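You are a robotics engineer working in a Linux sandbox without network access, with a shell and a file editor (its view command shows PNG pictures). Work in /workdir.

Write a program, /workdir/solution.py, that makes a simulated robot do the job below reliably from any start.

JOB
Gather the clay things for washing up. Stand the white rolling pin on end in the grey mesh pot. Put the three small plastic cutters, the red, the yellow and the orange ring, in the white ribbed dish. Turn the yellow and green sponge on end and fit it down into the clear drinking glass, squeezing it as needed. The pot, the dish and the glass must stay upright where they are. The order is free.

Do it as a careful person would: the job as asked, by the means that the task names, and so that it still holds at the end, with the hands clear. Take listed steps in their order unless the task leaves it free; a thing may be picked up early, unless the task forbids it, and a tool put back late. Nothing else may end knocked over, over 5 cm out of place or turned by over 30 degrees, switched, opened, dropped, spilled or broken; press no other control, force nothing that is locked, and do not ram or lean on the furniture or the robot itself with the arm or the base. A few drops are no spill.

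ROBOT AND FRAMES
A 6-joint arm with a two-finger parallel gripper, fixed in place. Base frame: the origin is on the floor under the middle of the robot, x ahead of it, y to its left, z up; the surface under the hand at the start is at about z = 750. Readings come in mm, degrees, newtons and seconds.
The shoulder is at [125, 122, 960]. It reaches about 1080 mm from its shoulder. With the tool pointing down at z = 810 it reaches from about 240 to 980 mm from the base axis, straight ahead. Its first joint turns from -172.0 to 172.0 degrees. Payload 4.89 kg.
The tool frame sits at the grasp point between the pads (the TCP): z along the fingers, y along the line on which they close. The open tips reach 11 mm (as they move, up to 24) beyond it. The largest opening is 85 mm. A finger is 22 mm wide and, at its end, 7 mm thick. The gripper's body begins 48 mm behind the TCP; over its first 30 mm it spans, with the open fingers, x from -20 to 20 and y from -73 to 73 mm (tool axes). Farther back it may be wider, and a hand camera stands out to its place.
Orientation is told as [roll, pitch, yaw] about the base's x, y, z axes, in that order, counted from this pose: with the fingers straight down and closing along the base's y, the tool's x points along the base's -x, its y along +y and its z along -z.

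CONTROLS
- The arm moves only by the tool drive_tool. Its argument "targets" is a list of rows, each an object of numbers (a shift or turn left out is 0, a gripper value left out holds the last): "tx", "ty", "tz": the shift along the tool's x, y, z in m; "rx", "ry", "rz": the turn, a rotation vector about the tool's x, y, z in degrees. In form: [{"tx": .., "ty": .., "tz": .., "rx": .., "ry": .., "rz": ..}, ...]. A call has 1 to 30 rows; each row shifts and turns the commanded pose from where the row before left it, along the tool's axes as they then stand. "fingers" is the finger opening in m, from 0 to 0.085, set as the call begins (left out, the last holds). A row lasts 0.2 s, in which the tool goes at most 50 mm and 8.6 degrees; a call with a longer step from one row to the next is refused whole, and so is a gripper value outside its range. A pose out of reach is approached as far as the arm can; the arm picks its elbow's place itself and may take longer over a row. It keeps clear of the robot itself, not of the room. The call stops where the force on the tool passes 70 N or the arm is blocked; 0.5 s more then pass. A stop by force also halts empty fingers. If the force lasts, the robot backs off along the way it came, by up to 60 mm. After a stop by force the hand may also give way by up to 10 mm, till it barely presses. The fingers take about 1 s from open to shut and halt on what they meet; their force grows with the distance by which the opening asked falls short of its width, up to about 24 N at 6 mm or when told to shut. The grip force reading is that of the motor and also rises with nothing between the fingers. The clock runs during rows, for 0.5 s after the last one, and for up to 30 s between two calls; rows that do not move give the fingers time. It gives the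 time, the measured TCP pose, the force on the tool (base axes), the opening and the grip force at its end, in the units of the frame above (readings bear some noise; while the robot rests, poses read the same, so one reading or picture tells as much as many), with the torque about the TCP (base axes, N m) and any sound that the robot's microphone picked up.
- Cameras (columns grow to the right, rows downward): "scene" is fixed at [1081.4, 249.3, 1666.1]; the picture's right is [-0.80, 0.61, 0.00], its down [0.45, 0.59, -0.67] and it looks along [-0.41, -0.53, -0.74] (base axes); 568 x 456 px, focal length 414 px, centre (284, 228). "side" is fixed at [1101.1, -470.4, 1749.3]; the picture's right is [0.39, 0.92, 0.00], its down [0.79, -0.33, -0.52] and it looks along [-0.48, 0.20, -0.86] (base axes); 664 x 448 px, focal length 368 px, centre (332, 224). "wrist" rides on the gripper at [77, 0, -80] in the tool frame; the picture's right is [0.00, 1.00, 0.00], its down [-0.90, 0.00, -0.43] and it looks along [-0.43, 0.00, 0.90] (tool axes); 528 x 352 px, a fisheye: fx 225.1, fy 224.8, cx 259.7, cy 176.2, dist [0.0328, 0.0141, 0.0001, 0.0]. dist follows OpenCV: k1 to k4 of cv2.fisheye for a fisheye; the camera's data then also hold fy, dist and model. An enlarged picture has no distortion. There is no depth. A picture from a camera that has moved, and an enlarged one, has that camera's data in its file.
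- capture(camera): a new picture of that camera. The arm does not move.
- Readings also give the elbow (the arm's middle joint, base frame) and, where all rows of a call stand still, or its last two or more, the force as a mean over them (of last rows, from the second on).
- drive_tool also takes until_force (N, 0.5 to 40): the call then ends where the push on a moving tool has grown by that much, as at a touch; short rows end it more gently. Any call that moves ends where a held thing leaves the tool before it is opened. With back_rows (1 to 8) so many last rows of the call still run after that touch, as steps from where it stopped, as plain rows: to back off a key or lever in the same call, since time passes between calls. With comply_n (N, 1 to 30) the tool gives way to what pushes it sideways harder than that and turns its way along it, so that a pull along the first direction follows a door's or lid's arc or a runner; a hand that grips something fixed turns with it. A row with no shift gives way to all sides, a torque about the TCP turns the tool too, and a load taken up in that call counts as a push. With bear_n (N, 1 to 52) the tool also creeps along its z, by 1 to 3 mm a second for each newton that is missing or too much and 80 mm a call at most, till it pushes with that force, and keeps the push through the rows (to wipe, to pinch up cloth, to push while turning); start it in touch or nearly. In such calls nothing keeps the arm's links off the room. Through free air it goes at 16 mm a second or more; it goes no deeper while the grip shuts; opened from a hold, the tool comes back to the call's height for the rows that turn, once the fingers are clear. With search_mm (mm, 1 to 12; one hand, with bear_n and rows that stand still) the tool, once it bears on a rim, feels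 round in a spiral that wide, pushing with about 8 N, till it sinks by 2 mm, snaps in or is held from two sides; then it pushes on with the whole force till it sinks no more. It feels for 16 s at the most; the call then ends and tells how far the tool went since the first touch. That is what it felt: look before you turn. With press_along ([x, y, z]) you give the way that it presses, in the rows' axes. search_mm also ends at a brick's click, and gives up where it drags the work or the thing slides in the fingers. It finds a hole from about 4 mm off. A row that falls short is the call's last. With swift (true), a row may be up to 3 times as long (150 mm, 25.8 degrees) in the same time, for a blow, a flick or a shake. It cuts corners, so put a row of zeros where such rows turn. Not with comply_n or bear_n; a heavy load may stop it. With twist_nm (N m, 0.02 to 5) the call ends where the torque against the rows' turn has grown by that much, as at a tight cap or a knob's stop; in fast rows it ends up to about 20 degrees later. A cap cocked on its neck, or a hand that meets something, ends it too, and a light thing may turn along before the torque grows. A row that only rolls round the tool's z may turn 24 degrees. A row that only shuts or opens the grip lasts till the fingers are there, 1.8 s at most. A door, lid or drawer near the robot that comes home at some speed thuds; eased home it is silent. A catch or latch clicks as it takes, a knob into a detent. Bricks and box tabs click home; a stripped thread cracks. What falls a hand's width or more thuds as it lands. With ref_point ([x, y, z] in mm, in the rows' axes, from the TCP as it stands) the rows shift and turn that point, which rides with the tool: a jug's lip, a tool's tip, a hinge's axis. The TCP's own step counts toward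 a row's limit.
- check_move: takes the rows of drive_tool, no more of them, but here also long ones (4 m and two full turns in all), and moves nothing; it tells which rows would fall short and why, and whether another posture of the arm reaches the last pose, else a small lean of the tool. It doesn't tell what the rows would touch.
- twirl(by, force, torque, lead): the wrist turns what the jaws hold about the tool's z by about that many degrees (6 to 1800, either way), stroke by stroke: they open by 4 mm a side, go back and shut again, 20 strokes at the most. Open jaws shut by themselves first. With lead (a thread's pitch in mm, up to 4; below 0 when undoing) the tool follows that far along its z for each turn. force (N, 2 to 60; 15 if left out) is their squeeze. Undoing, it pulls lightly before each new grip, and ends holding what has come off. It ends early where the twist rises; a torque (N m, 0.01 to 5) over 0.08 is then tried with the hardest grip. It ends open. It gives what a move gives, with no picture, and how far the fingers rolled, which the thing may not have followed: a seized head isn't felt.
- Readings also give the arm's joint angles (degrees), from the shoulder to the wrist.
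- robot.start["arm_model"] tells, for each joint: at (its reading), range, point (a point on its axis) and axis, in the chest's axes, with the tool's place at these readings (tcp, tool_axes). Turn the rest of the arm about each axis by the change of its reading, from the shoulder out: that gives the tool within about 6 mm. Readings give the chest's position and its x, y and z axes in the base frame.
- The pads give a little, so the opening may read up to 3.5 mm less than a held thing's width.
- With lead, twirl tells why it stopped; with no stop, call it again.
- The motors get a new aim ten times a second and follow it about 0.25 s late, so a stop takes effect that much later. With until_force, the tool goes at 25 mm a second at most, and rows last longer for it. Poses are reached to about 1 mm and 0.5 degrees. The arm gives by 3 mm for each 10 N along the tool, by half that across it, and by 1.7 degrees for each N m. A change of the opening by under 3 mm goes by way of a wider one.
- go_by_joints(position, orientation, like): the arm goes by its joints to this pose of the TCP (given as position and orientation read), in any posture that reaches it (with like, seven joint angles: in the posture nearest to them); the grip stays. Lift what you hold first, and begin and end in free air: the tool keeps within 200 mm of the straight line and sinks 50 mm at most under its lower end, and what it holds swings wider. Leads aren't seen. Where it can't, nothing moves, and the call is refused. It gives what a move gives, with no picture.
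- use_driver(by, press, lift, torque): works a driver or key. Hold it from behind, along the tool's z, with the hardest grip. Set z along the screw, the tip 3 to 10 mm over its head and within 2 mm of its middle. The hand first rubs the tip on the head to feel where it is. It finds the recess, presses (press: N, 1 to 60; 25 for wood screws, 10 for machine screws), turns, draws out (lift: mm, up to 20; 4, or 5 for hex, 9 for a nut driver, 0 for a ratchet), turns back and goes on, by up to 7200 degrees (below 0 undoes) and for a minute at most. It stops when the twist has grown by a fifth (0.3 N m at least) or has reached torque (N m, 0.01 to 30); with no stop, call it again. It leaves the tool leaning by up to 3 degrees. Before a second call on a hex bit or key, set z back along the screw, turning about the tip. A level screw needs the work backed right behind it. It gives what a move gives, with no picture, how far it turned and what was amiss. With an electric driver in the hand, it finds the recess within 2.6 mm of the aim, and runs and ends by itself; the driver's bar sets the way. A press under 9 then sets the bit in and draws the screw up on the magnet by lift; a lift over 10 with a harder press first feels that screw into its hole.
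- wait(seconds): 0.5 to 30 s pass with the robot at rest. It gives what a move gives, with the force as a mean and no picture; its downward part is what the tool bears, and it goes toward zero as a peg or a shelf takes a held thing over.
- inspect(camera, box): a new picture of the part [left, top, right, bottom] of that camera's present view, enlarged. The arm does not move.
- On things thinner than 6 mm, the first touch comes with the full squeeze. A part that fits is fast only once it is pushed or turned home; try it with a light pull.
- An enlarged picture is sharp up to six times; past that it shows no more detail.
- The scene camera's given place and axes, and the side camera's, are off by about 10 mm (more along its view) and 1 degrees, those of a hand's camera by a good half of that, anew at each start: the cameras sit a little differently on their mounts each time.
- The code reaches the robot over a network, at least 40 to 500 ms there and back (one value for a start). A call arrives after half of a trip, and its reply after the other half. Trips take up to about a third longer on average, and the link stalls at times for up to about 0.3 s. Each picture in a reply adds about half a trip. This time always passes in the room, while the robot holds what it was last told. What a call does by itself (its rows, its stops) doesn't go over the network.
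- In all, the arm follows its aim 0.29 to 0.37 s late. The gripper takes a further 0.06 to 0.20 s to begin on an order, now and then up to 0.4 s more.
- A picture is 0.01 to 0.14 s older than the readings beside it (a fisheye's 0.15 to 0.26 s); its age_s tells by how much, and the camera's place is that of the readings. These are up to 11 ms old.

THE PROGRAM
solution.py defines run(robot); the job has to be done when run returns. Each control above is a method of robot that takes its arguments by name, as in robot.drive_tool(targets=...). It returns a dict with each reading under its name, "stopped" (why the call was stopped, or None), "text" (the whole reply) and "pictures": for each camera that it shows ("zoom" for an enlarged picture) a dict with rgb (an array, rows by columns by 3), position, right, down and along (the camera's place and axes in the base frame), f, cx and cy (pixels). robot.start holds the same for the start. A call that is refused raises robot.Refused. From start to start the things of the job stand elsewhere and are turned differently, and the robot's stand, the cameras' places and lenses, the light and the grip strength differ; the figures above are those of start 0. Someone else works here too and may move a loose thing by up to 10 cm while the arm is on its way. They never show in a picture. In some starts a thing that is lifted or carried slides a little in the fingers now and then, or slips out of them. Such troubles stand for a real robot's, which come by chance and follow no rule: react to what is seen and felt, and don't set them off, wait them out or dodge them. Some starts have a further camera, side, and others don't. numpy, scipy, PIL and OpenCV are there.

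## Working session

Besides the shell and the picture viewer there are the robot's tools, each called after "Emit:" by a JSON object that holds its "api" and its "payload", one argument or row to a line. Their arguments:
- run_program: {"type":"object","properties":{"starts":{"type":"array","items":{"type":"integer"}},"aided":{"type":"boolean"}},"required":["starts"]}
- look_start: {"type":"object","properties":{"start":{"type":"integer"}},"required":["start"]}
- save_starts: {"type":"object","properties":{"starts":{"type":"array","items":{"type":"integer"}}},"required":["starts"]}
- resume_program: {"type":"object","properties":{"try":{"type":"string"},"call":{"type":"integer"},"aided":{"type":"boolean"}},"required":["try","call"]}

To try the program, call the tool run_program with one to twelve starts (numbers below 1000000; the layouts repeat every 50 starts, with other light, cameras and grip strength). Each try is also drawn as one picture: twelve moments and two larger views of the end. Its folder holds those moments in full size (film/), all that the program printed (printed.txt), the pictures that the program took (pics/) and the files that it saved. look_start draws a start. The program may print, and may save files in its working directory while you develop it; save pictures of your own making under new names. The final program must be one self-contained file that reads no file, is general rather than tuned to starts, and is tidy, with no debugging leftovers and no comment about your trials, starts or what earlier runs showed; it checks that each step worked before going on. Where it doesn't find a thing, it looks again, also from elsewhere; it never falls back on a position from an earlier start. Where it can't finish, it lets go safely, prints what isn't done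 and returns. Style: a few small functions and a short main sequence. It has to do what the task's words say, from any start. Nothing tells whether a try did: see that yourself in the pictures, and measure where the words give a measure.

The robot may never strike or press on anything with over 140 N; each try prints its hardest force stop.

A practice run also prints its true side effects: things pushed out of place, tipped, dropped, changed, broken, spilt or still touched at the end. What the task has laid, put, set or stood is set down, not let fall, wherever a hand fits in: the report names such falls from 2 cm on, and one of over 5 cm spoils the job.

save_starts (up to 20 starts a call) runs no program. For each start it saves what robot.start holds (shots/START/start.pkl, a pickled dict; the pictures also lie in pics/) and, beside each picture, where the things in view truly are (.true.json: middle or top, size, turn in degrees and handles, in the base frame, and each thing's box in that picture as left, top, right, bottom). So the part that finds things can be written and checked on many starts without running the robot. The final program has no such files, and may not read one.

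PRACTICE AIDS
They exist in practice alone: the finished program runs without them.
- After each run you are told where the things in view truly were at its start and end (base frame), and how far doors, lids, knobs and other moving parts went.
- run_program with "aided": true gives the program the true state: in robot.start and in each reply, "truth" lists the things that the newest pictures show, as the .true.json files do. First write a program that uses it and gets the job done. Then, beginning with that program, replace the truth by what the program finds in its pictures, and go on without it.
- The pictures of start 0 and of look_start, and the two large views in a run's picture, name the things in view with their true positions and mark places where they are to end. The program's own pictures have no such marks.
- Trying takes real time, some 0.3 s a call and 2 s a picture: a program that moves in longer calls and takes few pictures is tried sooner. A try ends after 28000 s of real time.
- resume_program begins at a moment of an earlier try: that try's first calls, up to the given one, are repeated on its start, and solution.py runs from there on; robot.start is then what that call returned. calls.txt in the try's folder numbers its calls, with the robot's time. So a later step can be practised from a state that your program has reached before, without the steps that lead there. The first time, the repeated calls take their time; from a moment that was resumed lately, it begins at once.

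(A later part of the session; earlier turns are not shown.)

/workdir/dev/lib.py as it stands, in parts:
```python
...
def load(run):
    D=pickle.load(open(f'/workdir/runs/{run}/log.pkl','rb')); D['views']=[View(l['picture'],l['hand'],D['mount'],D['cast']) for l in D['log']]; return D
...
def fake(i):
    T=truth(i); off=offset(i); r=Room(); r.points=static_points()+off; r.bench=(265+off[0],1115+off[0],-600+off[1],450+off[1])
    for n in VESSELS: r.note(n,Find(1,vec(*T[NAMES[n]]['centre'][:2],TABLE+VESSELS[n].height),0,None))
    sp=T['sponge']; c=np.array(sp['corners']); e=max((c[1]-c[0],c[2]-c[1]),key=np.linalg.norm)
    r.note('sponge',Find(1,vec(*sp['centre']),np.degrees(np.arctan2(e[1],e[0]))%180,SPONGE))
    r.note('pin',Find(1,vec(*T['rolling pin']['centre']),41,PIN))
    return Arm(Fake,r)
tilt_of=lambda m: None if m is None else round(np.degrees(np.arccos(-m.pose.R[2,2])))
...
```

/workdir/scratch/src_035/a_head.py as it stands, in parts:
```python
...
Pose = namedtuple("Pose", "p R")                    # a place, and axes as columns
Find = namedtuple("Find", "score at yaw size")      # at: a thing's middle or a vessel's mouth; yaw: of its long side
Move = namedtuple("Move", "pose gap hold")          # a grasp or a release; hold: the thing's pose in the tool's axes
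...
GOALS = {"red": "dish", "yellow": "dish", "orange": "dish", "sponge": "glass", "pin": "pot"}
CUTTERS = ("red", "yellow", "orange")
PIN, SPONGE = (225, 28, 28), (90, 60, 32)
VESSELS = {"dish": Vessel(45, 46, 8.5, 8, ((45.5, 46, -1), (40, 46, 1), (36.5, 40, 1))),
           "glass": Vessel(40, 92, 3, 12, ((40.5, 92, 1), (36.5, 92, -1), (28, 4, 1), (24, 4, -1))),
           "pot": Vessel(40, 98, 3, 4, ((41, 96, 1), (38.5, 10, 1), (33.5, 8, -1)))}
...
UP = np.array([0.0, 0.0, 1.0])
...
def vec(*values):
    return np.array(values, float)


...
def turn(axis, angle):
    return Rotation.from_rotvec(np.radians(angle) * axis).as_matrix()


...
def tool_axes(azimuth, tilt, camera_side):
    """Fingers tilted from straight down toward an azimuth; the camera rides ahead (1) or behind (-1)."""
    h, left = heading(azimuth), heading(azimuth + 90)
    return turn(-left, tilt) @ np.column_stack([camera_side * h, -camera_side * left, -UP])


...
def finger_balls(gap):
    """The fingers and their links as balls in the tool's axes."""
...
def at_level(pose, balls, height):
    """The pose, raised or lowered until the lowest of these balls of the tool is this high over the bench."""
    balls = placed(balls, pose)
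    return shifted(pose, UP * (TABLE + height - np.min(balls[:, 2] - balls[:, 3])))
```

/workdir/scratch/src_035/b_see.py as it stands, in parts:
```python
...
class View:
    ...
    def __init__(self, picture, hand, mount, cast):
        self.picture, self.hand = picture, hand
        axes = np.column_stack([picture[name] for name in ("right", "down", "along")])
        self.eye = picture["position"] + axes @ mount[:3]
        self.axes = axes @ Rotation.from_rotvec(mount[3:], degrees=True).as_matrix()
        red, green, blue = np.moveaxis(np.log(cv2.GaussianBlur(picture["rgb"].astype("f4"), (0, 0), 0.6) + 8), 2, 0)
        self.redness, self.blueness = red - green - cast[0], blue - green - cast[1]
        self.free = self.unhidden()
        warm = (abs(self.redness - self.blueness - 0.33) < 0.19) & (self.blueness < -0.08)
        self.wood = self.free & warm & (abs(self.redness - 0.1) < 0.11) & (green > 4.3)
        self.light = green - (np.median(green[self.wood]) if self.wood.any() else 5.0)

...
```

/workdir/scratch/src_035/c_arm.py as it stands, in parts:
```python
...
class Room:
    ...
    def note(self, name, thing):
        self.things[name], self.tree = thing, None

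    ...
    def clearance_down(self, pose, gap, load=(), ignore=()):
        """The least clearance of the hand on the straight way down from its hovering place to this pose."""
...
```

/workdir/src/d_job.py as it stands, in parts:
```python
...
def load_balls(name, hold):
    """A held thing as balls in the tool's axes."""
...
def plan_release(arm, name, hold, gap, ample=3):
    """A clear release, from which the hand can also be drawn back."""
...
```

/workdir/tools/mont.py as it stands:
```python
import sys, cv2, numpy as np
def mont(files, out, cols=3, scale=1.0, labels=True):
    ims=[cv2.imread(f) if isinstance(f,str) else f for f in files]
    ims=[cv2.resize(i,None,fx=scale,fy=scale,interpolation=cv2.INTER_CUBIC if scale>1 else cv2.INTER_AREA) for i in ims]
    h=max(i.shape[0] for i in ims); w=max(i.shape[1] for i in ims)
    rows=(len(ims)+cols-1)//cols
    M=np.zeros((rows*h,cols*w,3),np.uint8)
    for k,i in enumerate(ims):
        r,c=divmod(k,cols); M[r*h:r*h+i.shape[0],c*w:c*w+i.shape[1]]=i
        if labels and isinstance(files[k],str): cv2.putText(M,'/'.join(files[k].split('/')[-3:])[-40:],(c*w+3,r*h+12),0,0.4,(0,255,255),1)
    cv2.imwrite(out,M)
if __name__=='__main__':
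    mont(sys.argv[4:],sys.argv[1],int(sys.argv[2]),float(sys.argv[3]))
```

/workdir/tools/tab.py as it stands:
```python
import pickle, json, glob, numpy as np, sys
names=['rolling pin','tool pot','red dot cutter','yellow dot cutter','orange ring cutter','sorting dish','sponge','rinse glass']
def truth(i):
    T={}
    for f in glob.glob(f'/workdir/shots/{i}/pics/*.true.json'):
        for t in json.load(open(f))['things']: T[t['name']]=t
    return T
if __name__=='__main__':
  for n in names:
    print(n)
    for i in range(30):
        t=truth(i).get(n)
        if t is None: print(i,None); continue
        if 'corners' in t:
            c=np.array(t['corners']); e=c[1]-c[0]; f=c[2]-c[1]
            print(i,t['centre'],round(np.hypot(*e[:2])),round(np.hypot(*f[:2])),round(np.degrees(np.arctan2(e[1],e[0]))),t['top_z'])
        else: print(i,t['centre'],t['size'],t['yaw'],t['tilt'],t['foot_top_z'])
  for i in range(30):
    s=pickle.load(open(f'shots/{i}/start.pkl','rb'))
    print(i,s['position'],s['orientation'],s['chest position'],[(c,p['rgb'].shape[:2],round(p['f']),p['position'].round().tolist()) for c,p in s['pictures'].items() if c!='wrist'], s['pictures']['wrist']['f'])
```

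View /workdir/scratch/dishes.png

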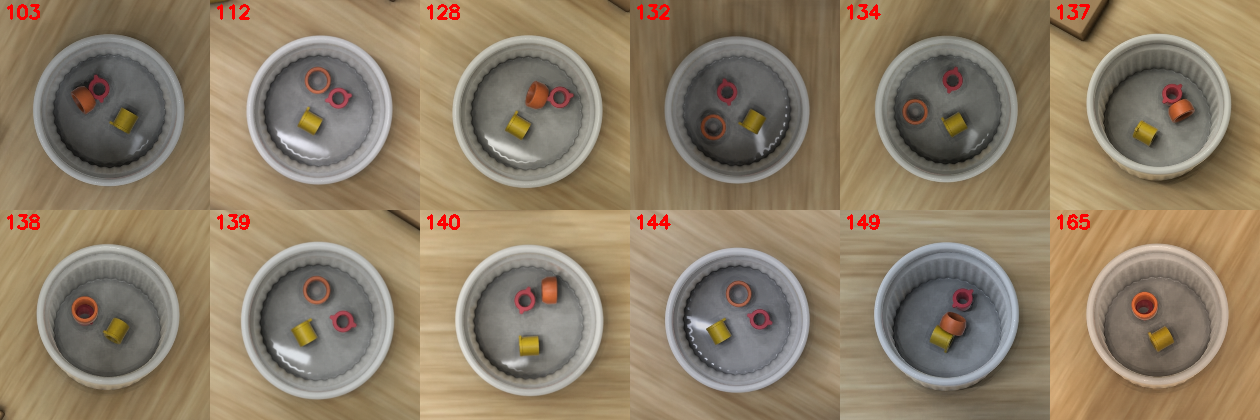

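View /workdir/scratch/ends.png

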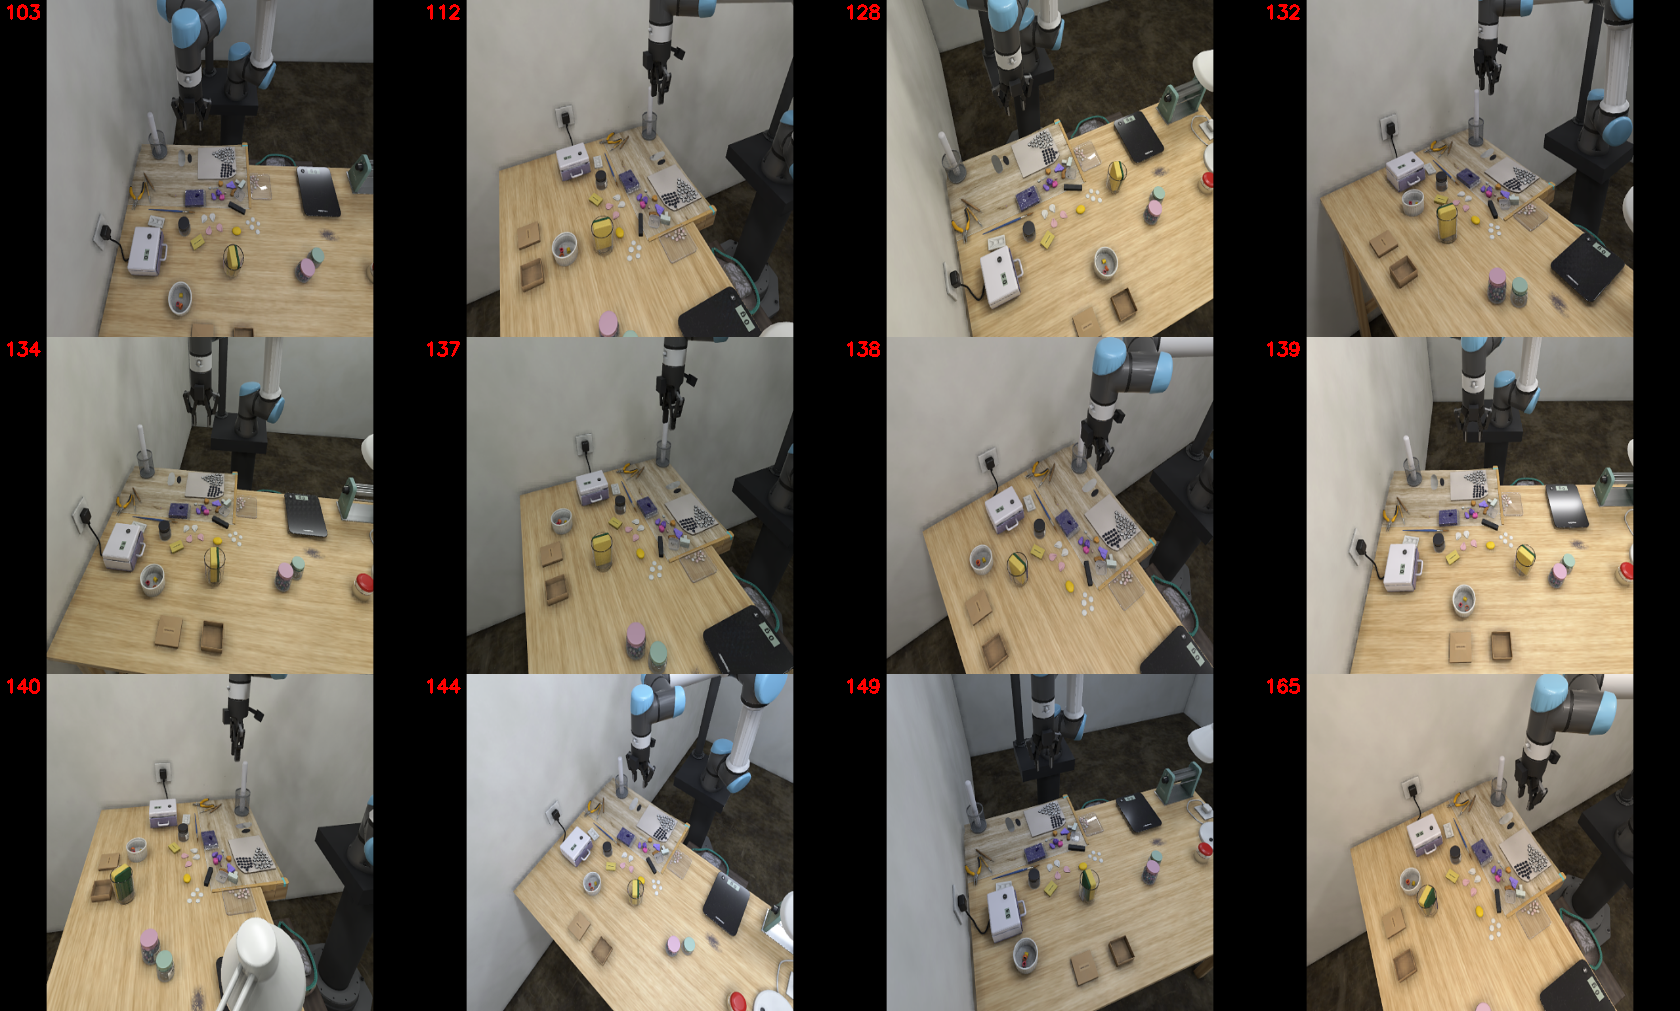

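```bash
cd /workdir && cat > scratch/rel.py <<'EOF'
exec(open('/workdir/dev/lib.py').read())
from multiprocessing import Pool
ASIDE=eval(sys.argv[1]); AHEAD=eval(sys.argv[2])
def releases(name, hold, gap, things):
    mouth, shape = things[GOALS[name]].at, VESSELS[GOALS[name]]
    others = np.reshape([things[other].at[:2] for other in CUTTERS if other in things], (-1, 1, 2))
    ways = itertools.product(range(0, 360, 30), (0, 8, 16, 23, 30, 36, 42), (1, -1))
    for (azimuth, tilt, side), ahead, aside, lift in itertools.product(ways, AHEAD, ASIDE, (0, 6, 12)):
        axes, place = tool_axes(azimuth, tilt, side), mouth + turn(UP,azimuth)@vec(ahead,aside,0)
        taken = place[:2] + np.outer((-11, 0, 11), axes[:2, 1])
        crowding = np.sum(np.maximum(0, 24 - np.linalg.norm(others - taken, axis=2).min(axis=1)))
        pose = at_level(Pose(place - axes @ hold.p, axes), finger_balls(gap), shape.floor + 1 + lift)
        yield 0.4 * tilt - np.hypot(ahead,aside) + 3 * crowding + 3 * lift, Move(pose, gap + 5, hold)
D=[(1027,-328,38),(1037,-347,15),(1011,-397,49),(1034,-318,37),(1029,-227,40),(1022,-10,28),(998,-240,3),(937,-257,44)]
def f(d):
    a=fake(0); r=a.room; t=r.things; r.points=r.points[r.points[:,0]<800]; r.bench=(300,1250,-650,450)
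    r.note('dish',Find(1,vec(d[0],d[1],796),0,None)); r.note('glass',Find(1,vec(900,100,842),0,None)); r.note('sponge',Find(1,vec(900,250,766),0,SPONGE))
    t['orange']=Find(1,vec(420,-350,757),0,(19,18,13)); t['red']=Find(1,vec(474,-293,757),90,(18.5,14.5,13)); t['yellow']=Find(1,vec(481,-316,757),165,(16,15,13)); r.tree=None
    out=[];P=[]; t0=time.process_time()
    for n in CUTTERS:
        hold=Pose(vec(0,0,19.5),np.eye(3)); del t[n]; m=plan_release(a,n,hold,17 if n=='orange' else 13)
        if not m: out.append('NONE'); continue
        p=m.pose.p+m.pose.R@hold.p; r.note(n,Find(0,vec(*p[:2],757),0,(14,14,14))); P.append(p[:2])
        out.append(f"{(p[:2]-d[:2]).round().astype(int)} z{p[2]:.0f} t{tilt_of(m)} c{r.clearance_down(m.pose,m.gap,load_balls(n,hold),CUTTERS):.1f}")
    return f"{d} {' | '.join(out)} min {min(np.linalg.norm(a-b) for a,b in itertools.combinations(P,2)):.0f} cpu{time.process_time()-t0:.0f}"
if __name__=='__main__':
    with Pool(2) as p: print('\n'.join(p.map(f,D,1)))
EOF
timeout 250 python3 scratch/rel.py "(0,)" "(-13,-6,0,7,14)"; echo; timeout 300 python3 scratch/rel.py "(-9,0,9)" "(-13,-6,0,7,14)"
```

```text
(1027, -328, 38) [ 6 -4] z774 t30 c1.2 | [14  0] z774 t36 c-0.3 | [-6  0] z780 t30 c0.6 min 9 cpu11
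(1037, -347, 15) [12 -7] z781 t42 c2.1 | [-5  3] z780 t36 c-1.9 | [14  0] z781 t42 c1.3 min 7 cpu12
(1011, -397, 49) [12 -7] z774 t36 c-0.3 | [-5  3] z780 t30 c0.7 | [14  0] z780 t36 c4.4 min 7 cpu8
(1034, -318, 37) [14  0] z774 t36 c-0.3 | [-6  0] z780 t30 c0.7 | [12 -7] z780 t36 c4.4 min 7 cpu8
(1029, -227, 40) [14  0] z774 t30 c2.7 | [-13   0] z779 t23 c-0.2 | [12 -7] z774 t30 c2.1 min 7 cpu8
(1022, -10, 28) [14  0] z766 t16 c2.3 | [-13   0] z772 t16 c-1.3 | [12  7] z767 t23 c-0.6 min 7 cpu7
(998, -240, 3) [14  0] z767 t23 c0.4 | [-13   0] z772 t16 c-1.3 | [12 -7] z767 t23 c-0.6 min 7 cpu8
(937, -257, 44) [14  0] z765 t8 c3.2 | [-11   6] z771 t8 c1.5 | [  0 -14] z766 t16 c1.3 min 20 cpu6

(1027, -328, 38) [ 6 -4] z774 t30 c1.2 | [14  0] z774 t36 c-0.3 | [-6  0] z780 t30 c0.6 min 9 cpu24
(1037, -347, 15) [12 -7] z781 t42 c2.1 | [-5  3] z780 t36 c-1.9 | [14  0] z781 t42 c1.3 min 7 cpu25
(1011, -397, 49) [12 -7] z774 t36 c-0.3 | [-5  3] z780 t30 c0.7 | [14  0] z780 t36 c4.4 min 7 cpu20
(1034, -318, 37) [14  0] z774 t36 c-0.3 | [-6  0] z780 t30 c0.7 | [12 -7] z780 t36 c4.4 min 7 cpu20
(1029, -227, 40) [14  0] z774 t30 c2.7 | [-13   0] z779 t23 c-0.2 | [12 -7] z774 t30 c2.1 min 7 cpu21
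(1022, -10, 28) [14  0] z766 t16 c2.3 | [-13   0] z772 t16 c-1.3 | [12  7] z767 t23 c-0.6 min 7 cpu17
(998, -240, 3) [14  0] z767 t23 c0.4 | [-13   0] z772 t16 c-1.3 | [12 -7] z767 t23 c-0.6 min 7 cpu19
(937, -257, 44) [14  0] z765 t8 c3.2 | [-11   6] z771 t8 c1.5 | [  0 -14] z766 t16 c1.3 min 20 cpu15
```

Emit:
{"api": "run_program", "payload": {
  "starts": [206,207,210,211,216,217,218,219,220,221,222,229]
}}

```text
start 206: the program ran to its end; ended at 337 s after 136 calls; force stops 0; side effects: none; picture: runs/036_start206/film.png
truly, at the start (base frame, mm): rolling pin middle [469.0, -459.0, 764.0], turned 41.0 degrees; tool pot middle [308.0, -440.0, 799.0], turned 96.0 degrees; red dot cutter middle [474.0, -293.0, 756.0], turned -90.0 degrees; sorting dish middle [950.0, -335.0, 773.0], turned -116.0 degrees; yellow dot cutter middle [481.0, -316.0, 756.0], turned -105.0 degrees; orange ring cutter middle [292.0, -279.0, 755.0], turned 44.0 degrees; sponge middle [860.0, -34.0, 766.0]; rinse glass middle [744.0, 43.0, 796.0], turned 83.0 degrees; black clay bar middle [576.0, -60.0, 758.0]; small clear tub middle [521.0, -45.0, 758.0], turned -125.0 degrees; large white clay block middle [477.0, -32.0, 762.0]; tan clay lump middle [507.0, -76.0, 757.0]; pink clay lump middle [533.0, -132.0, 759.0]; baked white round middle [628.0, -12.0, 751.0], turned -90.0 degrees; baked white round middle [616.0, 12.0, 751.0], turned -90.0 degrees; purple clay slab middle [476.0, -88.0, 755.0]
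truly, at the end (base frame, mm): rolling pin middle [309.0, -439.0, 866.0], turned -167.0 degrees; tool pot middle [308.0, -440.0, 799.0], turned 96.0 degrees; red dot cutter middle [973.0, -333.0, 764.0], turned 180.0 degrees; sorting dish middle [950.0, -335.0, 773.0], turned -115.0 degrees; yellow dot cutter middle [941.0, -330.0, 764.0], turned -116.0 degrees; orange ring cutter middle [966.0, -346.0, 766.0], turned 140.0 degrees; sponge middle [744.0, 43.0, 809.0]; rinse glass middle [744.0, 43.0, 796.0], turned 83.0 degrees; resin jar lid middle [665.0, -300.0, 801.0], turned -98.0 degrees; dark purple clay offcut middle [536.0, -253.0, 775.0]; white baked pendant middle [624.0, -216.0, 752.0], turned -110.0 degrees; resin jar middle [665.0, -300.0, 776.0], turned -98.0 degrees; white baked pendant middle [617.0, -175.0, 752.0], turned -80.0 degrees; wrapped purple clay block middle [542.0, -261.0, 760.0], turned -86.0 degrees; oblong lilac clay lump middle [530.0, -172.0, 756.0]; pink clay lump middle [533.0, -132.0, 759.0]
truly, parts that move: dial turns from 0 (shut) to 355 (open) degrees: 0 at the start, 0 to 0 on the way, 0 at the end; UV lamp start key slides from 0 (shut) to 2 (open) mm: -0 at the start, -0 to -0 on the way, -0 at the end; UV lamp drawer slides from 0 (shut) to 85 (open) mm: 0 at the start, 0 to 0 on the way, 0 at the end; pliers handle turns from 0 (shut) to 14 (open) degrees: -0 at the start, -0 to -0 on the way, -0 at the end

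start 207: the program ran to its end; ended at 336 s after 157 calls; force stops 0; side effects: none; picture: runs/036_start207/film.png
truly, at the start (base frame, mm): rolling pin middle [519.0, -409.0, 764.0], turned 41.0 degrees; tool pot middle [359.0, -472.0, 799.0], turned -96.0 degrees; red dot cutter middle [524.0, -243.0, 756.0], turned -90.0 degrees; sorting dish middle [915.0, -150.0, 773.0], turned 7.0 degrees; yellow dot cutter middle [531.0, -266.0, 756.0], turned -105.0 degrees; orange ring cutter middle [471.0, -266.0, 755.0], turned 141.0 degrees; sponge middle [691.0, 231.0, 766.0]; rinse glass middle [843.0, -13.0, 796.0], turned 39.0 degrees; tan clay lump middle [557.0, -26.0, 757.0]; large white clay block middle [527.0, 18.0, 762.0]; pink clay lump middle [583.0, -82.0, 759.0]; purple clay slab middle [526.0, -38.0, 755.0]; small clear tub middle [571.0, 5.0, 758.0], turned -125.0 degrees; crumpled violet clay lump middle [564.0, -98.0, 758.0]; ochre clay lump middle [521.0, -89.0, 758.0]; small white clay block middle [511.0, -3.0, 756.0]
truly, at the end (base frame, mm): rolling pin middle [358.0, -471.0, 866.0], turned 175.0 degrees; tool pot middle [359.0, -472.0, 799.0], turned -96.0 degrees; red dot cutter middle [927.0, -160.0, 764.0], turned -30.0 degrees; sorting dish middle [915.0, -150.0, 773.0], turned 7.0 degrees; yellow dot cutter middle [909.0, -139.0, 764.0], turned -146.0 degrees; orange ring cutter middle [907.0, -167.0, 763.0], turned 130.0 degrees; sponge middle [843.0, -13.0, 809.0]; rinse glass middle [843.0, -13.0, 796.0], turned 39.0 degrees; resin jar lid middle [715.0, -250.0, 801.0], turned -98.0 degrees; dark purple clay offcut middle [586.0, -203.0, 775.0]; wrapped purple clay block middle [592.0, -211.0, 760.0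], turned -86.0 degrees; resin jar middle [715.0, -250.0, 776.0], turned -98.0 degrees; oblong lilac clay lump middle [580.0, -122.0, 756.0]; white baked pendant middle [674.0, -166.0, 752.0], turned -110.0 degrees; crumpled violet clay lump middle [564.0, -98.0, 758.0]; pink clay lump middle [583.0, -82.0, 759.0]
truly, parts that move: dial turns from 0 (shut) to 355 (open) degrees: 0 at the start, 0 to 0 on the way, 0 at the end; UV lamp start key slides from 0 (shut) to 2 (open) mm: -0 at the start, -0 to -0 on the way, -0 at the end; UV lamp drawer slides from 0 (shut) to 85 (open) mm: 0 at the start, 0 to 0 on the way, 0 at the end; pliers handle turns from 0 (shut) to 14 (open) degrees: -0 at the start, -0 to -0 on the way, -0 at the end
trouble: the orange did not come along

start 210: the program ran to its end; ended at 364 s after 137 calls; force stops 0; side effects: none; picture: runs/036_start210/film.png
truly, at the start (base frame, mm): rolling pin middle [569.0, -509.0, 764.0], turned 41.0 degrees; tool pot middle [410.0, -574.0, 799.0], turned -21.0 degrees; red dot cutter middle [574.0, -343.0, 756.0], turned -90.0 degrees; sorting dish middle [956.0, -369.0, 773.0], turned 109.0 degrees; yellow dot cutter middle [580.0, -366.0, 756.0], turned -105.0 degrees; orange ring cutter middle [414.0, -450.0, 755.0], turned 16.0 degrees; sponge middle [699.0, 108.0, 766.0]; rinse glass middle [989.0, -209.0, 796.0], turned -142.0 degrees; oval steel scraper middle [445.0, -401.0, 752.0], turned 8.0 degrees; black clay patty middle [446.0, -357.0, 753.0]; ball stylus middle [570.0, -553.0, 755.0], turned 41.0 degrees; needle tool middle [606.0, -555.0, 754.0], turned 25.0 degrees; chain-nose pliers middle [636.0, -590.0, 756.0], turned -90.0 degrees
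truly, at the end (base frame, mm): rolling pin middle [412.0, -575.0, 866.0], turned -41.0 degrees; tool pot middle [410.0, -574.0, 799.0], turned -21.0 degrees; red dot cutter middle [966.0, -386.0, 764.0], turned -60.0 degrees; sorting dish middle [956.0, -369.0, 773.0], turned 109.0 degrees; yellow dot cutter middle [947.0, -364.0, 764.0], turned -116.0 degrees; orange ring cutter middle [976.0, -358.0, 763.0], turned -25.0 degrees; sponge middle [989.0, -209.0, 810.0]; rinse glass middle [989.0, -209.0, 796.0], turned -142.0 degrees; dark purple clay offcut middle [636.0, -303.0, 775.0]; crumpled violet clay lump middle [614.0, -198.0, 758.0]; pink clay lump middle [633.0, -182.0, 759.0]; ochre clay lump middle [571.0, -189.0, 758.0]; oblong lilac clay lump middle [630.0, -223.0, 756.0]; pale pink clay pellet middle [611.0, -166.0, 754.0]; white clay strip middle [587.0, -213.0, 752.0]; plain black clay disc middle [534.0, -184.0, 758.0]
truly, parts that move: dial turns from 0 (shut) to 355 (open) degrees: 0 at the start, 0 to 0 on the way, 0 at the end; UV lamp start key slides from 0 (shut) to 2 (open) mm: -0 at the start, -0 to -0 on the way, -0 at the end; UV lamp drawer slides from 0 (shut) to 85 (open) mm: 0 at the start, 0 to 0 on the way, 0 at the end; pliers handle turns from 0 (shut) to 14 (open) degrees: -0 at the start, -0 to -0 on the way, -0 at the end

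start 211: the program ran to its end; ended at 312 s after 136 calls; force stops 0; side effects: none; picture: runs/036_start211/film.png
truly, at the start (base frame, mm): rolling pin middle [519.0, -459.0, 764.0], turned 41.0 degrees; tool pot middle [359.0, -480.0, 799.0], turned -94.0 degrees; red dot cutter middle [524.0, -293.0, 756.0], turned -90.0 degrees; sorting dish middle [856.0, -285.0, 773.0], turned 81.0 degrees; yellow dot cutter middle [531.0, -316.0, 756.0], turned -105.0 degrees; orange ring cutter middle [457.0, -278.0, 755.0], turned -97.0 degrees; sponge middle [949.0, 153.0, 766.0]; rinse glass middle [833.0, -76.0, 796.0], turned -1.0 degrees; clay scale tare button middle [454.0, 280.0, 769.0], slid to -0.0 (shut 0.0, open 2.0); clay scale middle [540.0, 335.0, 759.0], turned -90.0 degrees; sheeter thickness dial middle [490.0, 504.0, 855.0], turned to 0.0 degrees (shut 0.0, open 100.0); clear bead tray middle [526.0, 61.0, 753.0], turned -90.0 degrees; large white clay block middle [527.0, -32.0, 762.0]
truly, at the end (base frame, mm): rolling pin middle [359.0, -480.0, 866.0], turned 130.0 degrees; tool pot middle [359.0, -480.0, 799.0], turned -94.0 degrees; red dot cutter middle [865.0, -301.0, 764.0], turned -61.0 degrees; sorting dish middle [856.0, -285.0, 773.0], turned 81.0 degrees; yellow dot cutter middle [848.0, -272.0, 764.0], turned -147.0 degrees; orange ring cutter middle [842.0, -294.0, 763.0], turned -151.0 degrees; sponge middle [833.0, -76.0, 809.0]; rinse glass middle [833.0, -76.0, 796.0], turned -1.0 degrees; dark purple clay offcut middle [586.0, -253.0, 775.0]; resin jar lid middle [715.0, -300.0, 801.0], turned -98.0 degrees; oblong lilac clay lump middle [580.0, -172.0, 756.0]; wrapped purple clay block middle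 [592.0, -261.0, 760.0], turned -86.0 degrees; crumpled violet clay lump middle [564.0, -148.0, 758.0]; pink clay lump middle [583.0, -132.0, 759.0]; white baked pendant middle [667.0, -175.0, 752.0], turned -80.0 degrees; white baked pendant middle [674.0, -216.0, 752.0], turned -110.0 degrees
truly, parts that move: clay scale tare button slides from 0 (shut) to 2 (open) mm: -0 at the start, -0 to -0 on the way, -0 at the end; sheeter thickness dial turns from 0 (shut) to 100 (open) degrees: 0 at the start, 0 to 0 on the way, 0 at the end; dial turns from 0 (shut) to 355 (open) degrees: 0 at the start, 0 to 0 on the way, 0 at the end; UV lamp start key slides from 0 (shut) to 2 (open) mm: -0 at the start, -0 to -0 on the way, -0 at the end; UV lamp drawer slides from 0 (shut) to 85 (open) mm: 0 at the start, 0 to 0 on the way, 0 at the end; pliers handle turns from 0 (shut) to 14 (open) degrees: -0 at the start, -0 to -0 on the way, -0 at the end

start 216: the program ran to its end; ended at 325 s after 137 calls; force stops 0; side effects: none; picture: runs/036_start216/film.png
truly, at the start (base frame, mm): rolling pin middle [569.0, -509.0, 764.0], turned 41.0 degrees; tool pot middle [416.0, -520.0, 799.0], turned -79.0 degrees; red dot cutter middle [574.0, -343.0, 756.0], turned -90.0 degrees; sorting dish middle [939.0, -248.0, 773.0], turned 106.0 degrees; yellow dot cutter middle [581.0, -366.0, 756.0], turned -105.0 degrees; orange ring cutter middle [516.0, -375.0, 755.0], turned -139.0 degrees; sponge middle [837.0, -85.0, 766.0]; rinse glass middle [985.0, 22.0, 796.0], turned 177.0 degrees; oval steel scraper middle [445.0, -401.0, 752.0], turned 8.0 degrees; black clay patty middle [446.0, -357.0, 753.0]; daisy charm middle [421.0, -229.0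, 758.0], turned -90.0 degrees
truly, at the end (base frame, mm): rolling pin middle [414.0, -520.0, 866.0], turned 136.0 degrees; tool pot middle [416.0, -520.0, 799.0], turned -79.0 degrees; red dot cutter middle [948.0, -263.0, 764.0], turned -60.0 degrees; sorting dish middle [939.0, -248.0, 773.0], turned 106.0 degrees; yellow dot cutter middle [928.0, -243.0, 764.0], turned -117.0 degrees; orange ring cutter middle [955.0, -239.0, 763.0], turned -42.0 degrees; sponge middle [985.0, 22.0, 809.0]; rinse glass middle [985.0, 22.0, 796.0], turned 177.0 degrees; crumpled violet clay lump middle [614.0, -198.0, 758.0]; dark purple clay offcut middle [636.0, -303.0, 775.0]; pink clay lump middle [633.0, -182.0, 759.0]; ochre clay lump middle [571.0, -189.0, 758.0]; oblong lilac clay lump middle [630.0, -222.0, 756.0]; plain black clay disc middle [534.0, -184.0, 758.0]; tan clay lump middle [607.0, -126.0, 757.0]; purple clay slab middle [576.0, -138.0, 755.0]
truly, parts that move: dial turns from 0 (shut) to 355 (open) degrees: 0 at the start, 0 to 0 on the way, 0 at the end; UV lamp start key slides from 0 (shut) to 2 (open) mm: -0 at the start, -0 to -0 on the way, -0 at the end; UV lamp drawer slides from 0 (shut) to 85 (open) mm: 0 at the start, 0 to 0 on the way, 0 at the end; pliers handle turns from 0 (shut) to 14 (open) degrees: -0 at the start, -0 to -0 on the way, -0 at the end

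start 217: the program ran to its end; ended at 335 s after 143 calls; force stops 0; side effects: none; picture: runs/036_start217/film.png
truly, at the start (base frame, mm): rolling pin middle [569.0, -459.0, 764.0], turned 41.0 degrees; tool pot middle [414.0, -519.0, 799.0], turned -169.0 degrees; red dot cutter middle [574.0, -293.0, 756.0], turned -90.0 degrees; sorting dish middle [948.0, -192.0, 773.0], turned 136.0 degrees; yellow dot cutter middle [581.0, -316.0, 756.0], turned -105.0 degrees; orange ring cutter middle [540.0, -296.0, 755.0], turned -9.0 degrees; sponge middle [965.0, 14.0, 766.0]; rinse glass middle [843.0, -30.0, 796.0], turned -119.0 degrees; plain black clay disc middle [524.0, -88.0, 758.0]; plain black clay disc middle [520.0, -102.0, 758.0]; plain black clay disc middle [533.0, -103.0, 758.0]; plain black clay disc middle [511.0, -84.0, 758.0]; plain black clay disc middle [506.0, -99.0, 758.0]; plain black clay disc middle [520.0, -117.0, 758.0]; plain black clay disc middle [506.0, -116.0, 758.0]; plain black clay disc middle [497.0, -84.0, 758.0]
truly, at the end (base frame, mm): rolling pin middle [421.0, -521.0, 866.0], turned 13.0 degrees; tool pot middle [414.0, -519.0, 799.0], turned -169.0 degrees; red dot cutter middle [954.0, -209.0, 764.0], turned -59.0 degrees; sorting dish middle [948.0, -192.0, 773.0], turned 136.0 degrees; yellow dot cutter middle [938.0, -187.0, 764.0], turned -117.0 degrees; orange ring cutter middle [962.0, -185.0, 763.0], turned -41.0 degrees; sponge middle [843.0, -30.0, 809.0]; rinse glass middle [843.0, -30.0, 796.0], turned -119.0 degrees; dark purple clay offcut middle [636.0, -253.0, 775.0]; oblong lilac clay lump middle [630.0, -173.0, 756.0]; crumpled violet clay lump middle [614.0, -148.0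, 758.0]; wrapped purple clay block middle [642.0, -261.0, 760.0], turned -86.0 degrees; ochre clay lump middle [571.0, -139.0, 758.0]; pink clay lump middle [633.0, -132.0, 759.0]; resin jar lid middle [765.0, -300.0, 801.0], turned -98.0 degrees; plain black clay disc middle [534.0, -134.0, 758.0]
truly, parts that move: dial turns from 0 (shut) to 355 (open) degrees: 0 at the start, 0 to 0 on the way, 0 at the end; UV lamp start key slides from 0 (shut) to 2 (open) mm: -0 at the start, -0 to -0 on the way, -0 at the end; UV lamp drawer slides from 0 (shut) to 85 (open) mm: 0 at the start, 0 to 0 on the way, 0 at the end; pliers handle turns from 0 (shut) to 14 (open) degrees: -0 at the start, -0 to -0 on the way, -0 at the end

start 218: the program ran to its end; ended at 328 s after 135 calls; force stops 0; side effects: none; picture: runs/036_start218/film.png
truly, at the start (base frame, mm): rolling pin middle [569.0, -509.0, 764.0], turned 41.0 degrees; tool pot middle [430.0, -510.0, 799.0], turned -90.0 degrees; sorting dish middle [932.0, -233.0, 773.0], turned 22.0 degrees; yellow dot cutter middle [581.0, -366.0, 756.0], turned -105.0 degrees; orange ring cutter middle [382.0, -447.0, 755.0], turned -12.0 degrees; sponge middle [710.0, 112.0, 766.0]; rinse glass middle [984.0, -23.0, 796.0], turned 65.0 degrees; oval steel scraper middle [445.0, -401.0, 752.0], turned 8.0 degrees; black clay patty middle [446.0, -357.0, 753.0]; ball stylus middle [570.0, -553.0, 755.0], turned 41.0 degrees; daisy charm middle [421.0, -229.0, 758.0], turned -90.0 degrees; needle tool middle [606.0, -554.0, 754.0], turned 25.0 degrees
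truly, at the end (base frame, mm): rolling pin middle [429.0, -509.0, 866.0], turned 171.0 degrees; tool pot middle [430.0, -510.0, 799.0], turned -90.0 degrees; red dot cutter middle [940.0, -247.0, 764.0], turned -60.0 degrees; sorting dish middle [932.0, -233.0, 773.0], turned 22.0 degrees; yellow dot cutter middle [941.0, -220.0, 764.0], turned -26.0 degrees; orange ring cutter middle [920.0, -231.0, 763.0], turned 77.0 degrees; sponge middle [984.0, -23.0, 809.0]; rinse glass middle [984.0, -23.0, 796.0], turned 65.0 degrees; crumpled violet clay lump middle [614.0, -198.0, 758.0]; dark purple clay offcut middle [636.0, -303.0, 775.0]; pink clay lump middle [633.0, -182.0, 759.0]; ochre clay lump middle [571.0, -189.0, 758.0]; oblong lilac clay lump middle [630.0, -222.0, 756.0]; tan clay lump middle [607.0, -126.0, 757.0]; purple clay slab middle [576.0, -138.0, 755.0]; plain black clay disc middle [533.0, -153.0, 758.0]
truly, parts that move: dial turns from 0 (shut) to 355 (open) degrees: 0 at the start, 0 to 0 on the way, 0 at the end; UV lamp start key slides from 0 (shut) to 2 (open) mm: -0 at the start, -0 to -0 on the way, -0 at the end; UV lamp drawer slides from 0 (shut) to 85 (open) mm: 0 at the start, 0 to 0 on the way, 0 at the end; pliers handle turns from 0 (shut) to 14 (open) degrees: -0 at the start, -0 to -0 on the way, -0 at the end

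start 219: the program ran to its end; ended at 328 s after 136 calls; force stops 0; side effects: none; picture: runs/036_start219/film.png
truly, at the start (base frame, mm): rolling pin middle [569.0, -509.0, 764.0], turned 41.0 degrees; tool pot middle [430.0, -510.0, 799.0], turned -90.0 degrees; red dot cutter middle [574.0, -343.0, 756.0], turned -90.0 degrees; sorting dish middle [966.0, -97.0, 773.0], turned 11.0 degrees; yellow dot cutter middle [581.0, -366.0, 756.0], turned -105.0 degrees; orange ring cutter middle [504.0, -397.0, 755.0], turned 67.0 degrees; sponge middle [731.0, 79.0, 766.0]; rinse glass middle [833.0, -174.0, 796.0], turned -179.0 degrees; large white clay block middle [577.0, -82.0, 762.0]; small white clay block middle [561.0, -103.0, 756.0]; tan clay lump middle [607.0, -126.0, 757.0]; purple clay slab middle [576.0, -138.0, 755.0]; small clear tub middle [621.0, -95.0, 758.0], turned -125.0 degrees; plain black clay disc middle [479.0, -149.0, 758.0]; two-flower charm middle [459.0, -129.0, 758.0], turned -160.0 degrees; ochre clay lump middle [571.0, -189.0, 758.0]
truly, at the end (base frame, mm): rolling pin middle [429.0, -510.0, 866.0], turned 166.0 degrees; tool pot middle [430.0, -510.0, 799.0], turned -90.0 degrees; red dot cutter middle [980.0, -105.0, 764.0], turned -30.0 degrees; sorting dish middle [966.0, -97.0, 773.0], turned 11.0 degrees; yellow dot cutter middle [955.0, -96.0, 764.0], turned -86.0 degrees; orange ring cutter middle [973.0, -81.0, 763.0], turned 134.0 degrees; sponge middle [833.0, -174.0, 809.0]; rinse glass middle [833.0, -174.0, 796.0], turned -179.0 degrees; crumpled violet clay lump middle [614.0, -198.0, 758.0]; dark purple clay offcut middle [636.0, -303.0, 775.0]; pink clay lump middle [633.0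, -182.0, 759.0]; ochre clay lump middle [571.0, -189.0, 758.0]; oblong lilac clay lump middle [630.0, -222.0, 756.0]; tan clay lump middle [607.0, -126.0, 757.0]; purple clay slab middle [576.0, -138.0, 755.0]; plain black clay disc middle [520.0, -184.0, 758.0]
truly, parts that move: dial turns from 0 (shut) to 355 (open) degrees: 0 at the start, 0 to 0 on the way, 0 at the end; UV lamp start key slides from 0 (shut) to 2 (open) mm: -0 at the start, -0 to -0 on the way, -0 at the end; UV lamp drawer slides from 0 (shut) to 85 (open) mm: 0 at the start, 0 to 0 on the way, 0 at the end; pliers handle turns from 0 (shut) to 14 (open) degrees: -0 at the start, -0 to -0 on the way, -0 at the end

start 220: the program ran to its end; ended at 328 s after 136 calls; force stops 0; side effects: none; picture: runs/036_start220/film.png
truly, at the start (base frame, mm): rolling pin middle [519.0, -409.0, 764.0], turned 41.0 degrees; tool pot middle [358.0, -398.0, 799.0], turned -77.0 degrees; red dot cutter middle [524.0, -243.0, 756.0], turned -90.0 degrees; sorting dish middle [957.0, -293.0, 773.0], turned 143.0 degrees; yellow dot cutter middle [531.0, -266.0, 756.0], turned -105.0 degrees; orange ring cutter middle [336.0, -284.0, 755.0], turned -171.0 degrees; sponge middle [683.0, 195.0, 766.0]; rinse glass middle [873.0, 3.0, 796.0], turned 75.0 degrees; clay scale tare button middle [454.0, 330.0, 769.0], slid to -0.0 (shut 0.0, open 2.0); clay scale middle [540.0, 385.0, 759.0], turned -90.0 degrees; findings jar lid middle [805.0, 308.0, 801.0], turned -98.0 degrees; clear bead tray middle [526.0, 111.0, 753.0], turned -90.0 degrees; sheeter thickness dial middle [490.0, 554.0, 855.0], turned to 0.0 degrees (shut 0.0, open 100.0); bead jar lid middle [850.0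, 252.0, 816.0], turned -98.0 degrees; pink clay bead middle [479.0, 78.0, 753.0], turned -105.0 degrees; baked white round middle [681.0, 86.0, 751.0], turned -90.0 degrees
truly, at the end (base frame, mm): rolling pin middle [359.0, -398.0, 866.0], turned 128.0 degrees; tool pot middle [358.0, -398.0, 799.0], turned -77.0 degrees; red dot cutter middle [968.0, -311.0, 764.0], turned -61.0 degrees; sorting dish middle [957.0, -293.0, 773.0], turned 143.0 degrees; yellow dot cutter middle [951.0, -287.0, 764.0], turned -115.0 degrees; orange ring cutter middle [973.0, -291.0, 763.0], turned -175.0 degrees; sponge middle [873.0, 3.0, 809.0]; rinse glass middle [873.0, 3.0, 796.0], turned 75.0 degrees; resin jar lid middle [715.0, -250.0, 801.0], turned -98.0 degrees; dark purple clay offcut middle [586.0, -203.0, 775.0]; wrapped purple clay block middle [592.0, -211.0, 760.0], turned -86.0 degrees; resin jar middle [715.0, -250.0, 776.0], turned -98.0 degrees; oblong lilac clay lump middle [580.0, -122.0, 756.0]; white baked pendant middle [674.0, -166.0, 752.0], turned -110.0 degrees; crumpled violet clay lump middle [564.0, -98.0, 758.0]; pink clay lump middle [583.0, -82.0, 759.0]
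truly, parts that move: clay scale tare button slides from 0 (shut) to 2 (open) mm: -0 at the start, -0 to -0 on the way, -0 at the end; sheeter thickness dial turns from 0 (shut) to 100 (open) degrees: 0 at the start, 0 to 0 on the way, 0 at the end; dial turns from 0 (shut) to 355 (open) degrees: 0 at the start, 0 to 0 on the way, 0 at the end; UV lamp start key slides from 0 (shut) to 2 (open) mm: -0 at the start, -0 to -0 on the way, -0 at the end; UV lamp drawer slides from 0 (shut) to 85 (open) mm: 0 at the start, 0 to 0 on the way, 0 at the end; pliers handle turns from 0 (shut) to 14 (open) degrees: -0 at the start, -0 to -0 on the way, -0 at the end

start 221: the program ran to its end; ended at 352 s after 135 calls; force stops 0; side effects: none; picture: runs/036_start221/film.png
truly, at the start (base frame, mm): rolling pin middle [619.0, -509.0, 764.0], turned 41.0 degrees; tool pot middle [480.0, -510.0, 799.0], turned -90.0 degrees; red dot cutter middle [624.0, -343.0, 756.0], turned -90.0 degrees; sorting dish middle [972.0, -222.0, 773.0], turned -49.0 degrees; yellow dot cutter middle [631.0, -366.0, 756.0], turned -105.0 degrees; orange ring cutter middle [566.0, -335.0, 755.0], turned -21.0 degrees; sponge middle [815.0, 44.0, 766.0]; rinse glass middle [965.0, 9.0, 796.0], turned 131.0 degrees; black clay patty middle [496.0, -357.0, 753.0]; daisy charm middle [471.0, -229.0, 758.0], turned -90.0 degrees; daisy charm middle [464.0, -212.0, 758.0], turned -90.0 degrees; daisy charm middle [455.0, -194.0, 758.0], turned -90.0 degrees; oval steel scraper middle [495.0, -401.0, 752.0], turned 8.0 degrees; daisy charm middle [449.0, -177.0, 758.0], turned -90.0 degrees; two-flower charm middle [482.0, -214.0, 758.0], turned -150.0 degrees; daisy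 charm middle [472.0, -195.0, 758.0], turned -90.0 degrees
truly, at the end (base frame, mm): rolling pin middle [479.0, -510.0, 866.0], turned 158.0 degrees; tool pot middle [480.0, -510.0, 799.0], turned -90.0 degrees; red dot cutter middle [980.0, -237.0, 764.0], turned -60.0 degrees; sorting dish middle [972.0, -222.0, 773.0], turned -49.0 degrees; yellow dot cutter middle [963.0, -218.0, 764.0], turned -117.0 degrees; orange ring cutter middle [987.0, -213.0, 763.0], turned 83.0 degrees; sponge middle [965.0, 9.0, 809.0]; rinse glass middle [965.0, 9.0, 796.0], turned 131.0 degrees; ochre clay lump middle [621.0, -189.0, 758.0]; crumpled violet clay lump middle [664.0, -198.0, 758.0]; plain black clay disc middle [543.0, -164.0, 758.0]; plain black clay disc middle [527.0, -178.0, 758.0]; plain black clay disc middle [561.0, -134.0, 758.0]; plain black clay disc middle [543.0, -148.0, 758.0]; dark purple clay offcut middle [686.0, -303.0, 775.0]; pink clay lump middle [683.0, -182.0, 759.0]
truly, parts that move: dial turns from 0 (shut) to 355 (open) degrees: 0 at the start, 0 to 0 on the way, 0 at the end; UV lamp start key slides from 0 (shut) to 2 (open) mm: -0 at the start, -0 to -0 on the way, -0 at the end; UV lamp drawer slides from 0 (shut) to 85 (open) mm: 0 at the start, 0 to 0 on the way, 0 at the end; pliers handle turns from 0 (shut) to 14 (open) degrees: -0 at the start, -0 to -0 on the way, -0 at the end

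start 222: the program ran to its end; ended at 327 s after 136 calls; force stops 0; side effects: none; picture: runs/036_start222/film.png
truly, at the start (base frame, mm): rolling pin middle [519.0, -459.0, 764.0], turned 41.0 degrees; tool pot middle [369.0, -478.0, 799.0], turned 91.0 degrees; red dot cutter middle [524.0, -293.0, 756.0], turned -90.0 degrees; sorting dish middle [904.0, -242.0, 773.0], turned 41.0 degrees; yellow dot cutter middle [531.0, -316.0, 756.0], turned -105.0 degrees; orange ring cutter middle [359.0, -280.0, 755.0], turned -132.0 degrees; sponge middle [750.0, 122.0, 766.0]; rinse glass middle [915.0, -60.0, 796.0], turned 33.0 degrees
truly, at the end (base frame, mm): rolling pin middle [369.0, -478.0, 866.0], turned -14.0 degrees; tool pot middle [369.0, -478.0, 799.0], turned 91.0 degrees; red dot cutter middle [912.0, -255.0, 764.0], turned -60.0 degrees; sorting dish middle [904.0, -242.0, 773.0], turned 41.0 degrees; yellow dot cutter middle [897.0, -229.0, 764.0], turned -146.0 degrees; orange ring cutter middle [921.0, -233.0, 763.0], turned -5.0 degrees; sponge middle [915.0, -60.0, 809.0]; rinse glass middle [915.0, -60.0, 796.0], turned 33.0 degrees; dark purple clay offcut middle [586.0, -253.0, 775.0]; resin jar lid middle [715.0, -300.0, 801.0], turned -98.0 degrees; oblong lilac clay lump middle [580.0, -172.0, 756.0]; wrapped purple clay block middle [592.0, -261.0, 760.0], turned -86.0 degrees; crumpled violet clay lump middle [564.0, -148.0, 758.0]; pink clay lump middle [583.0, -132.0, 759.0]; white baked pendant middle [667.0, -175.0, 752.0], turned -80.0 degrees; white clay strip middle [537.0, -163.0, 752.0]
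truly, parts that move: dial turns from 0 (shut) to 355 (open) degrees: 0 at the start, 0 to 0 on the way, 0 at the end; UV lamp start key slides from 0 (shut) to 2 (open) mm: -0 at the start, -0 to -0 on the way, -0 at the end; UV lamp drawer slides from 0 (shut) to 85 (open) mm: 0 at the start, 0 to 0 on the way, 0 at the end; pliers handle turns from 0 (shut) to 14 (open) degrees: -0 at the start, -0 to -0 on the way, -0 at the end

start 229: the program ran to its end; ended at 314 s after 137 calls; force stops 0; side effects: none; picture: runs/036_start229/film.png
truly, at the start (base frame, mm): rolling pin middle [519.0, -409.0, 764.0], turned 41.0 degrees; tool pot middle [359.0, -427.0, 799.0], turned 86.0 degrees; red dot cutter middle [524.0, -243.0, 756.0], turned -90.0 degrees; sorting dish middle [925.0, -146.0, 773.0], turned 22.0 degrees; yellow dot cutter middle [531.0, -266.0, 756.0], turned -105.0 degrees; orange ring cutter middle [376.0, -339.0, 755.0], turned -127.0 degrees; sponge middle [785.0, 95.0, 766.0]; rinse glass middle [887.0, 143.0, 796.0], turned 58.0 degrees; pink clay lump middle [583.0, -82.0, 759.0]; crumpled violet clay lump middle [564.0, -98.0, 758.0]; ochre clay lump middle [521.0, -89.0, 758.0]; tan clay lump middle [557.0, -26.0, 757.0]; purple clay slab middle [526.0, -38.0, 755.0]; oblong lilac clay lump middle [580.0, -122.0, 756.0]; large white clay block middle [527.0, 18.0, 762.0]; plain black clay disc middle [483.0, -69.0, 758.0]
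truly, at the end (base frame, mm): rolling pin middle [360.0, -426.0, 866.0], turned -49.0 degrees; tool pot middle [359.0, -427.0, 799.0], turned 86.0 degrees; red dot cutter middle [942.0, -156.0, 764.0], turned -30.0 degrees; sorting dish middle [925.0, -146.0, 773.0], turned 22.0 degrees; yellow dot cutter middle [918.0, -134.0, 764.0], turned -146.0 degrees; orange ring cutter middle [915.0, -161.0, 763.0], turned 10.0 degrees; sponge middle [887.0, 143.0, 809.0]; rinse glass middle [887.0, 143.0, 796.0], turned 58.0 degrees; resin jar lid middle [715.0, -250.0, 801.0], turned -98.0 degrees; dark purple clay offcut middle [586.0, -203.0, 775.0]; wrapped purple clay block middle [592.0, -211.0, 760.0], turned -86.0 degrees; resin jar middle [715.0, -250.0, 776.0], turned -98.0 degrees; oblong lilac clay lump middle [580.0, -122.0, 756.0]; white baked pendant middle [674.0, -166.0, 752.0], turned -110.0 degrees; crumpled violet clay lump middle [564.0, -98.0, 758.0]; pink clay lump middle [583.0, -82.0, 759.0]
truly, parts that move: dial turns from 0 (shut) to 355 (open) degrees: 0 at the start, 0 to 0 on the way, 0 at the end; UV lamp start key slides from 0 (shut) to 2 (open) mm: -0 at the start, -0 to -0 on the way, -0 at the end; UV lamp drawer slides from 0 (shut) to 85 (open) mm: 0 at the start, 0 to 0 on the way, 0 at the end; pliers handle turns from 0 (shut) to 14 (open) degrees: -0 at the start, -0 to -0 on the way, -0 at the end
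```

```bash
cd /workdir && ls runs/036_start207/pics | grep png | tr '\n' ' ' && python3 - <<'EOF'
import glob,cv2,numpy as np,json
P=sorted(glob.glob('runs/036_start207/pics/*.png'))
P=[p for p in P if 85<=int(p.split('/')[-1][:3])<=128][:20]
T=[]
for p in P:
    im=cv2.imread(p); h,w=im.shape[:2]
    if 'wrist' in p: im=im[60:300,140:380]
    im=cv2.resize(im,(300,300)); j=json.load(open(p[:-4]+'.json')); cv2.putText(im,p.split('/')[-1][:-4]+' '+str(np.round(j['position']).astype(int)),(4,16),0,0.45,(0,0,255),1); T.append(im)
while len(T)%5: T.append(T[0]*0)
cv2.imwrite('scratch/s207.png',np.vstack([np.hstack(T[i:i+5]) for i in range(0,len(T),5)]))
T=[];E=[]
for d in sorted(glob.glob('runs/036_*')):
    z=sorted(glob.glob(d+'/pics/*_zoom.png'))[-1]; im=cv2.resize(cv2.imread(z),(110,110))
    e=cv2.imread(sorted(glob.glob(d+'/film/*.png'))[-1]); e=cv2.resize(e,(400,320)); e[-110:,-110:]=im; cv2.putText(e,d[14:],(4,18),0,0.6,(0,0,255),2); E.append(e)
cv2.imwrite('scratch/ends.png',np.vstack([np.hstack(E[i:i+4]) for i in (0,4,8)]))
EOF
```

```text
000_scene.png 000_side.png 000_wrist.png 003_wrist.png 006_wrist.png 008_wrist.png 011_wrist.png 013_wrist.png 016_wrist.png 018_wrist.png 021_wrist.png 023_wrist.png 026_wrist.png 028_wrist.png 031_wrist.png 033_wrist.png 034_wrist.png 035_zoom.png 038_wrist.png 040_wrist.png 047_wrist.png 049_wrist.png 056_wrist.png 057_wrist.png 058_zoom.png 060_wrist.png 061_wrist.png 062_zoom.png 065_wrist.png 067_wrist.png 074_wrist.png 076_wrist.png 083_wrist.png 084_wrist.png 085_zoom.png 087_wrist.png 088_wrist.png 089_zoom.png 092_wrist.png 094_wrist.png 100_wrist.png 101_wrist.png 102_zoom.png 105_wrist.png 107_wrist.png 108_wrist.png 109_zoom.png 111_wrist.png 112_wrist.png 113_zoom.png 116_wrist.png 118_wrist.png 124_wrist.png 127_wrist.png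 132_wrist.png 133_wrist.png 134_zoom.png 137_wrist.png 139_wrist.png 142_wrist.png 146_wrist.png 149_wrist.png 151_wrist.png 153_wrist.png 159_wrist.png 160_wrist.png 166_wrist.png 168_wrist.png 170_wrist.png 176_wrist.png 178_wrist.png 184_wrist.png 185_wrist.png 
```

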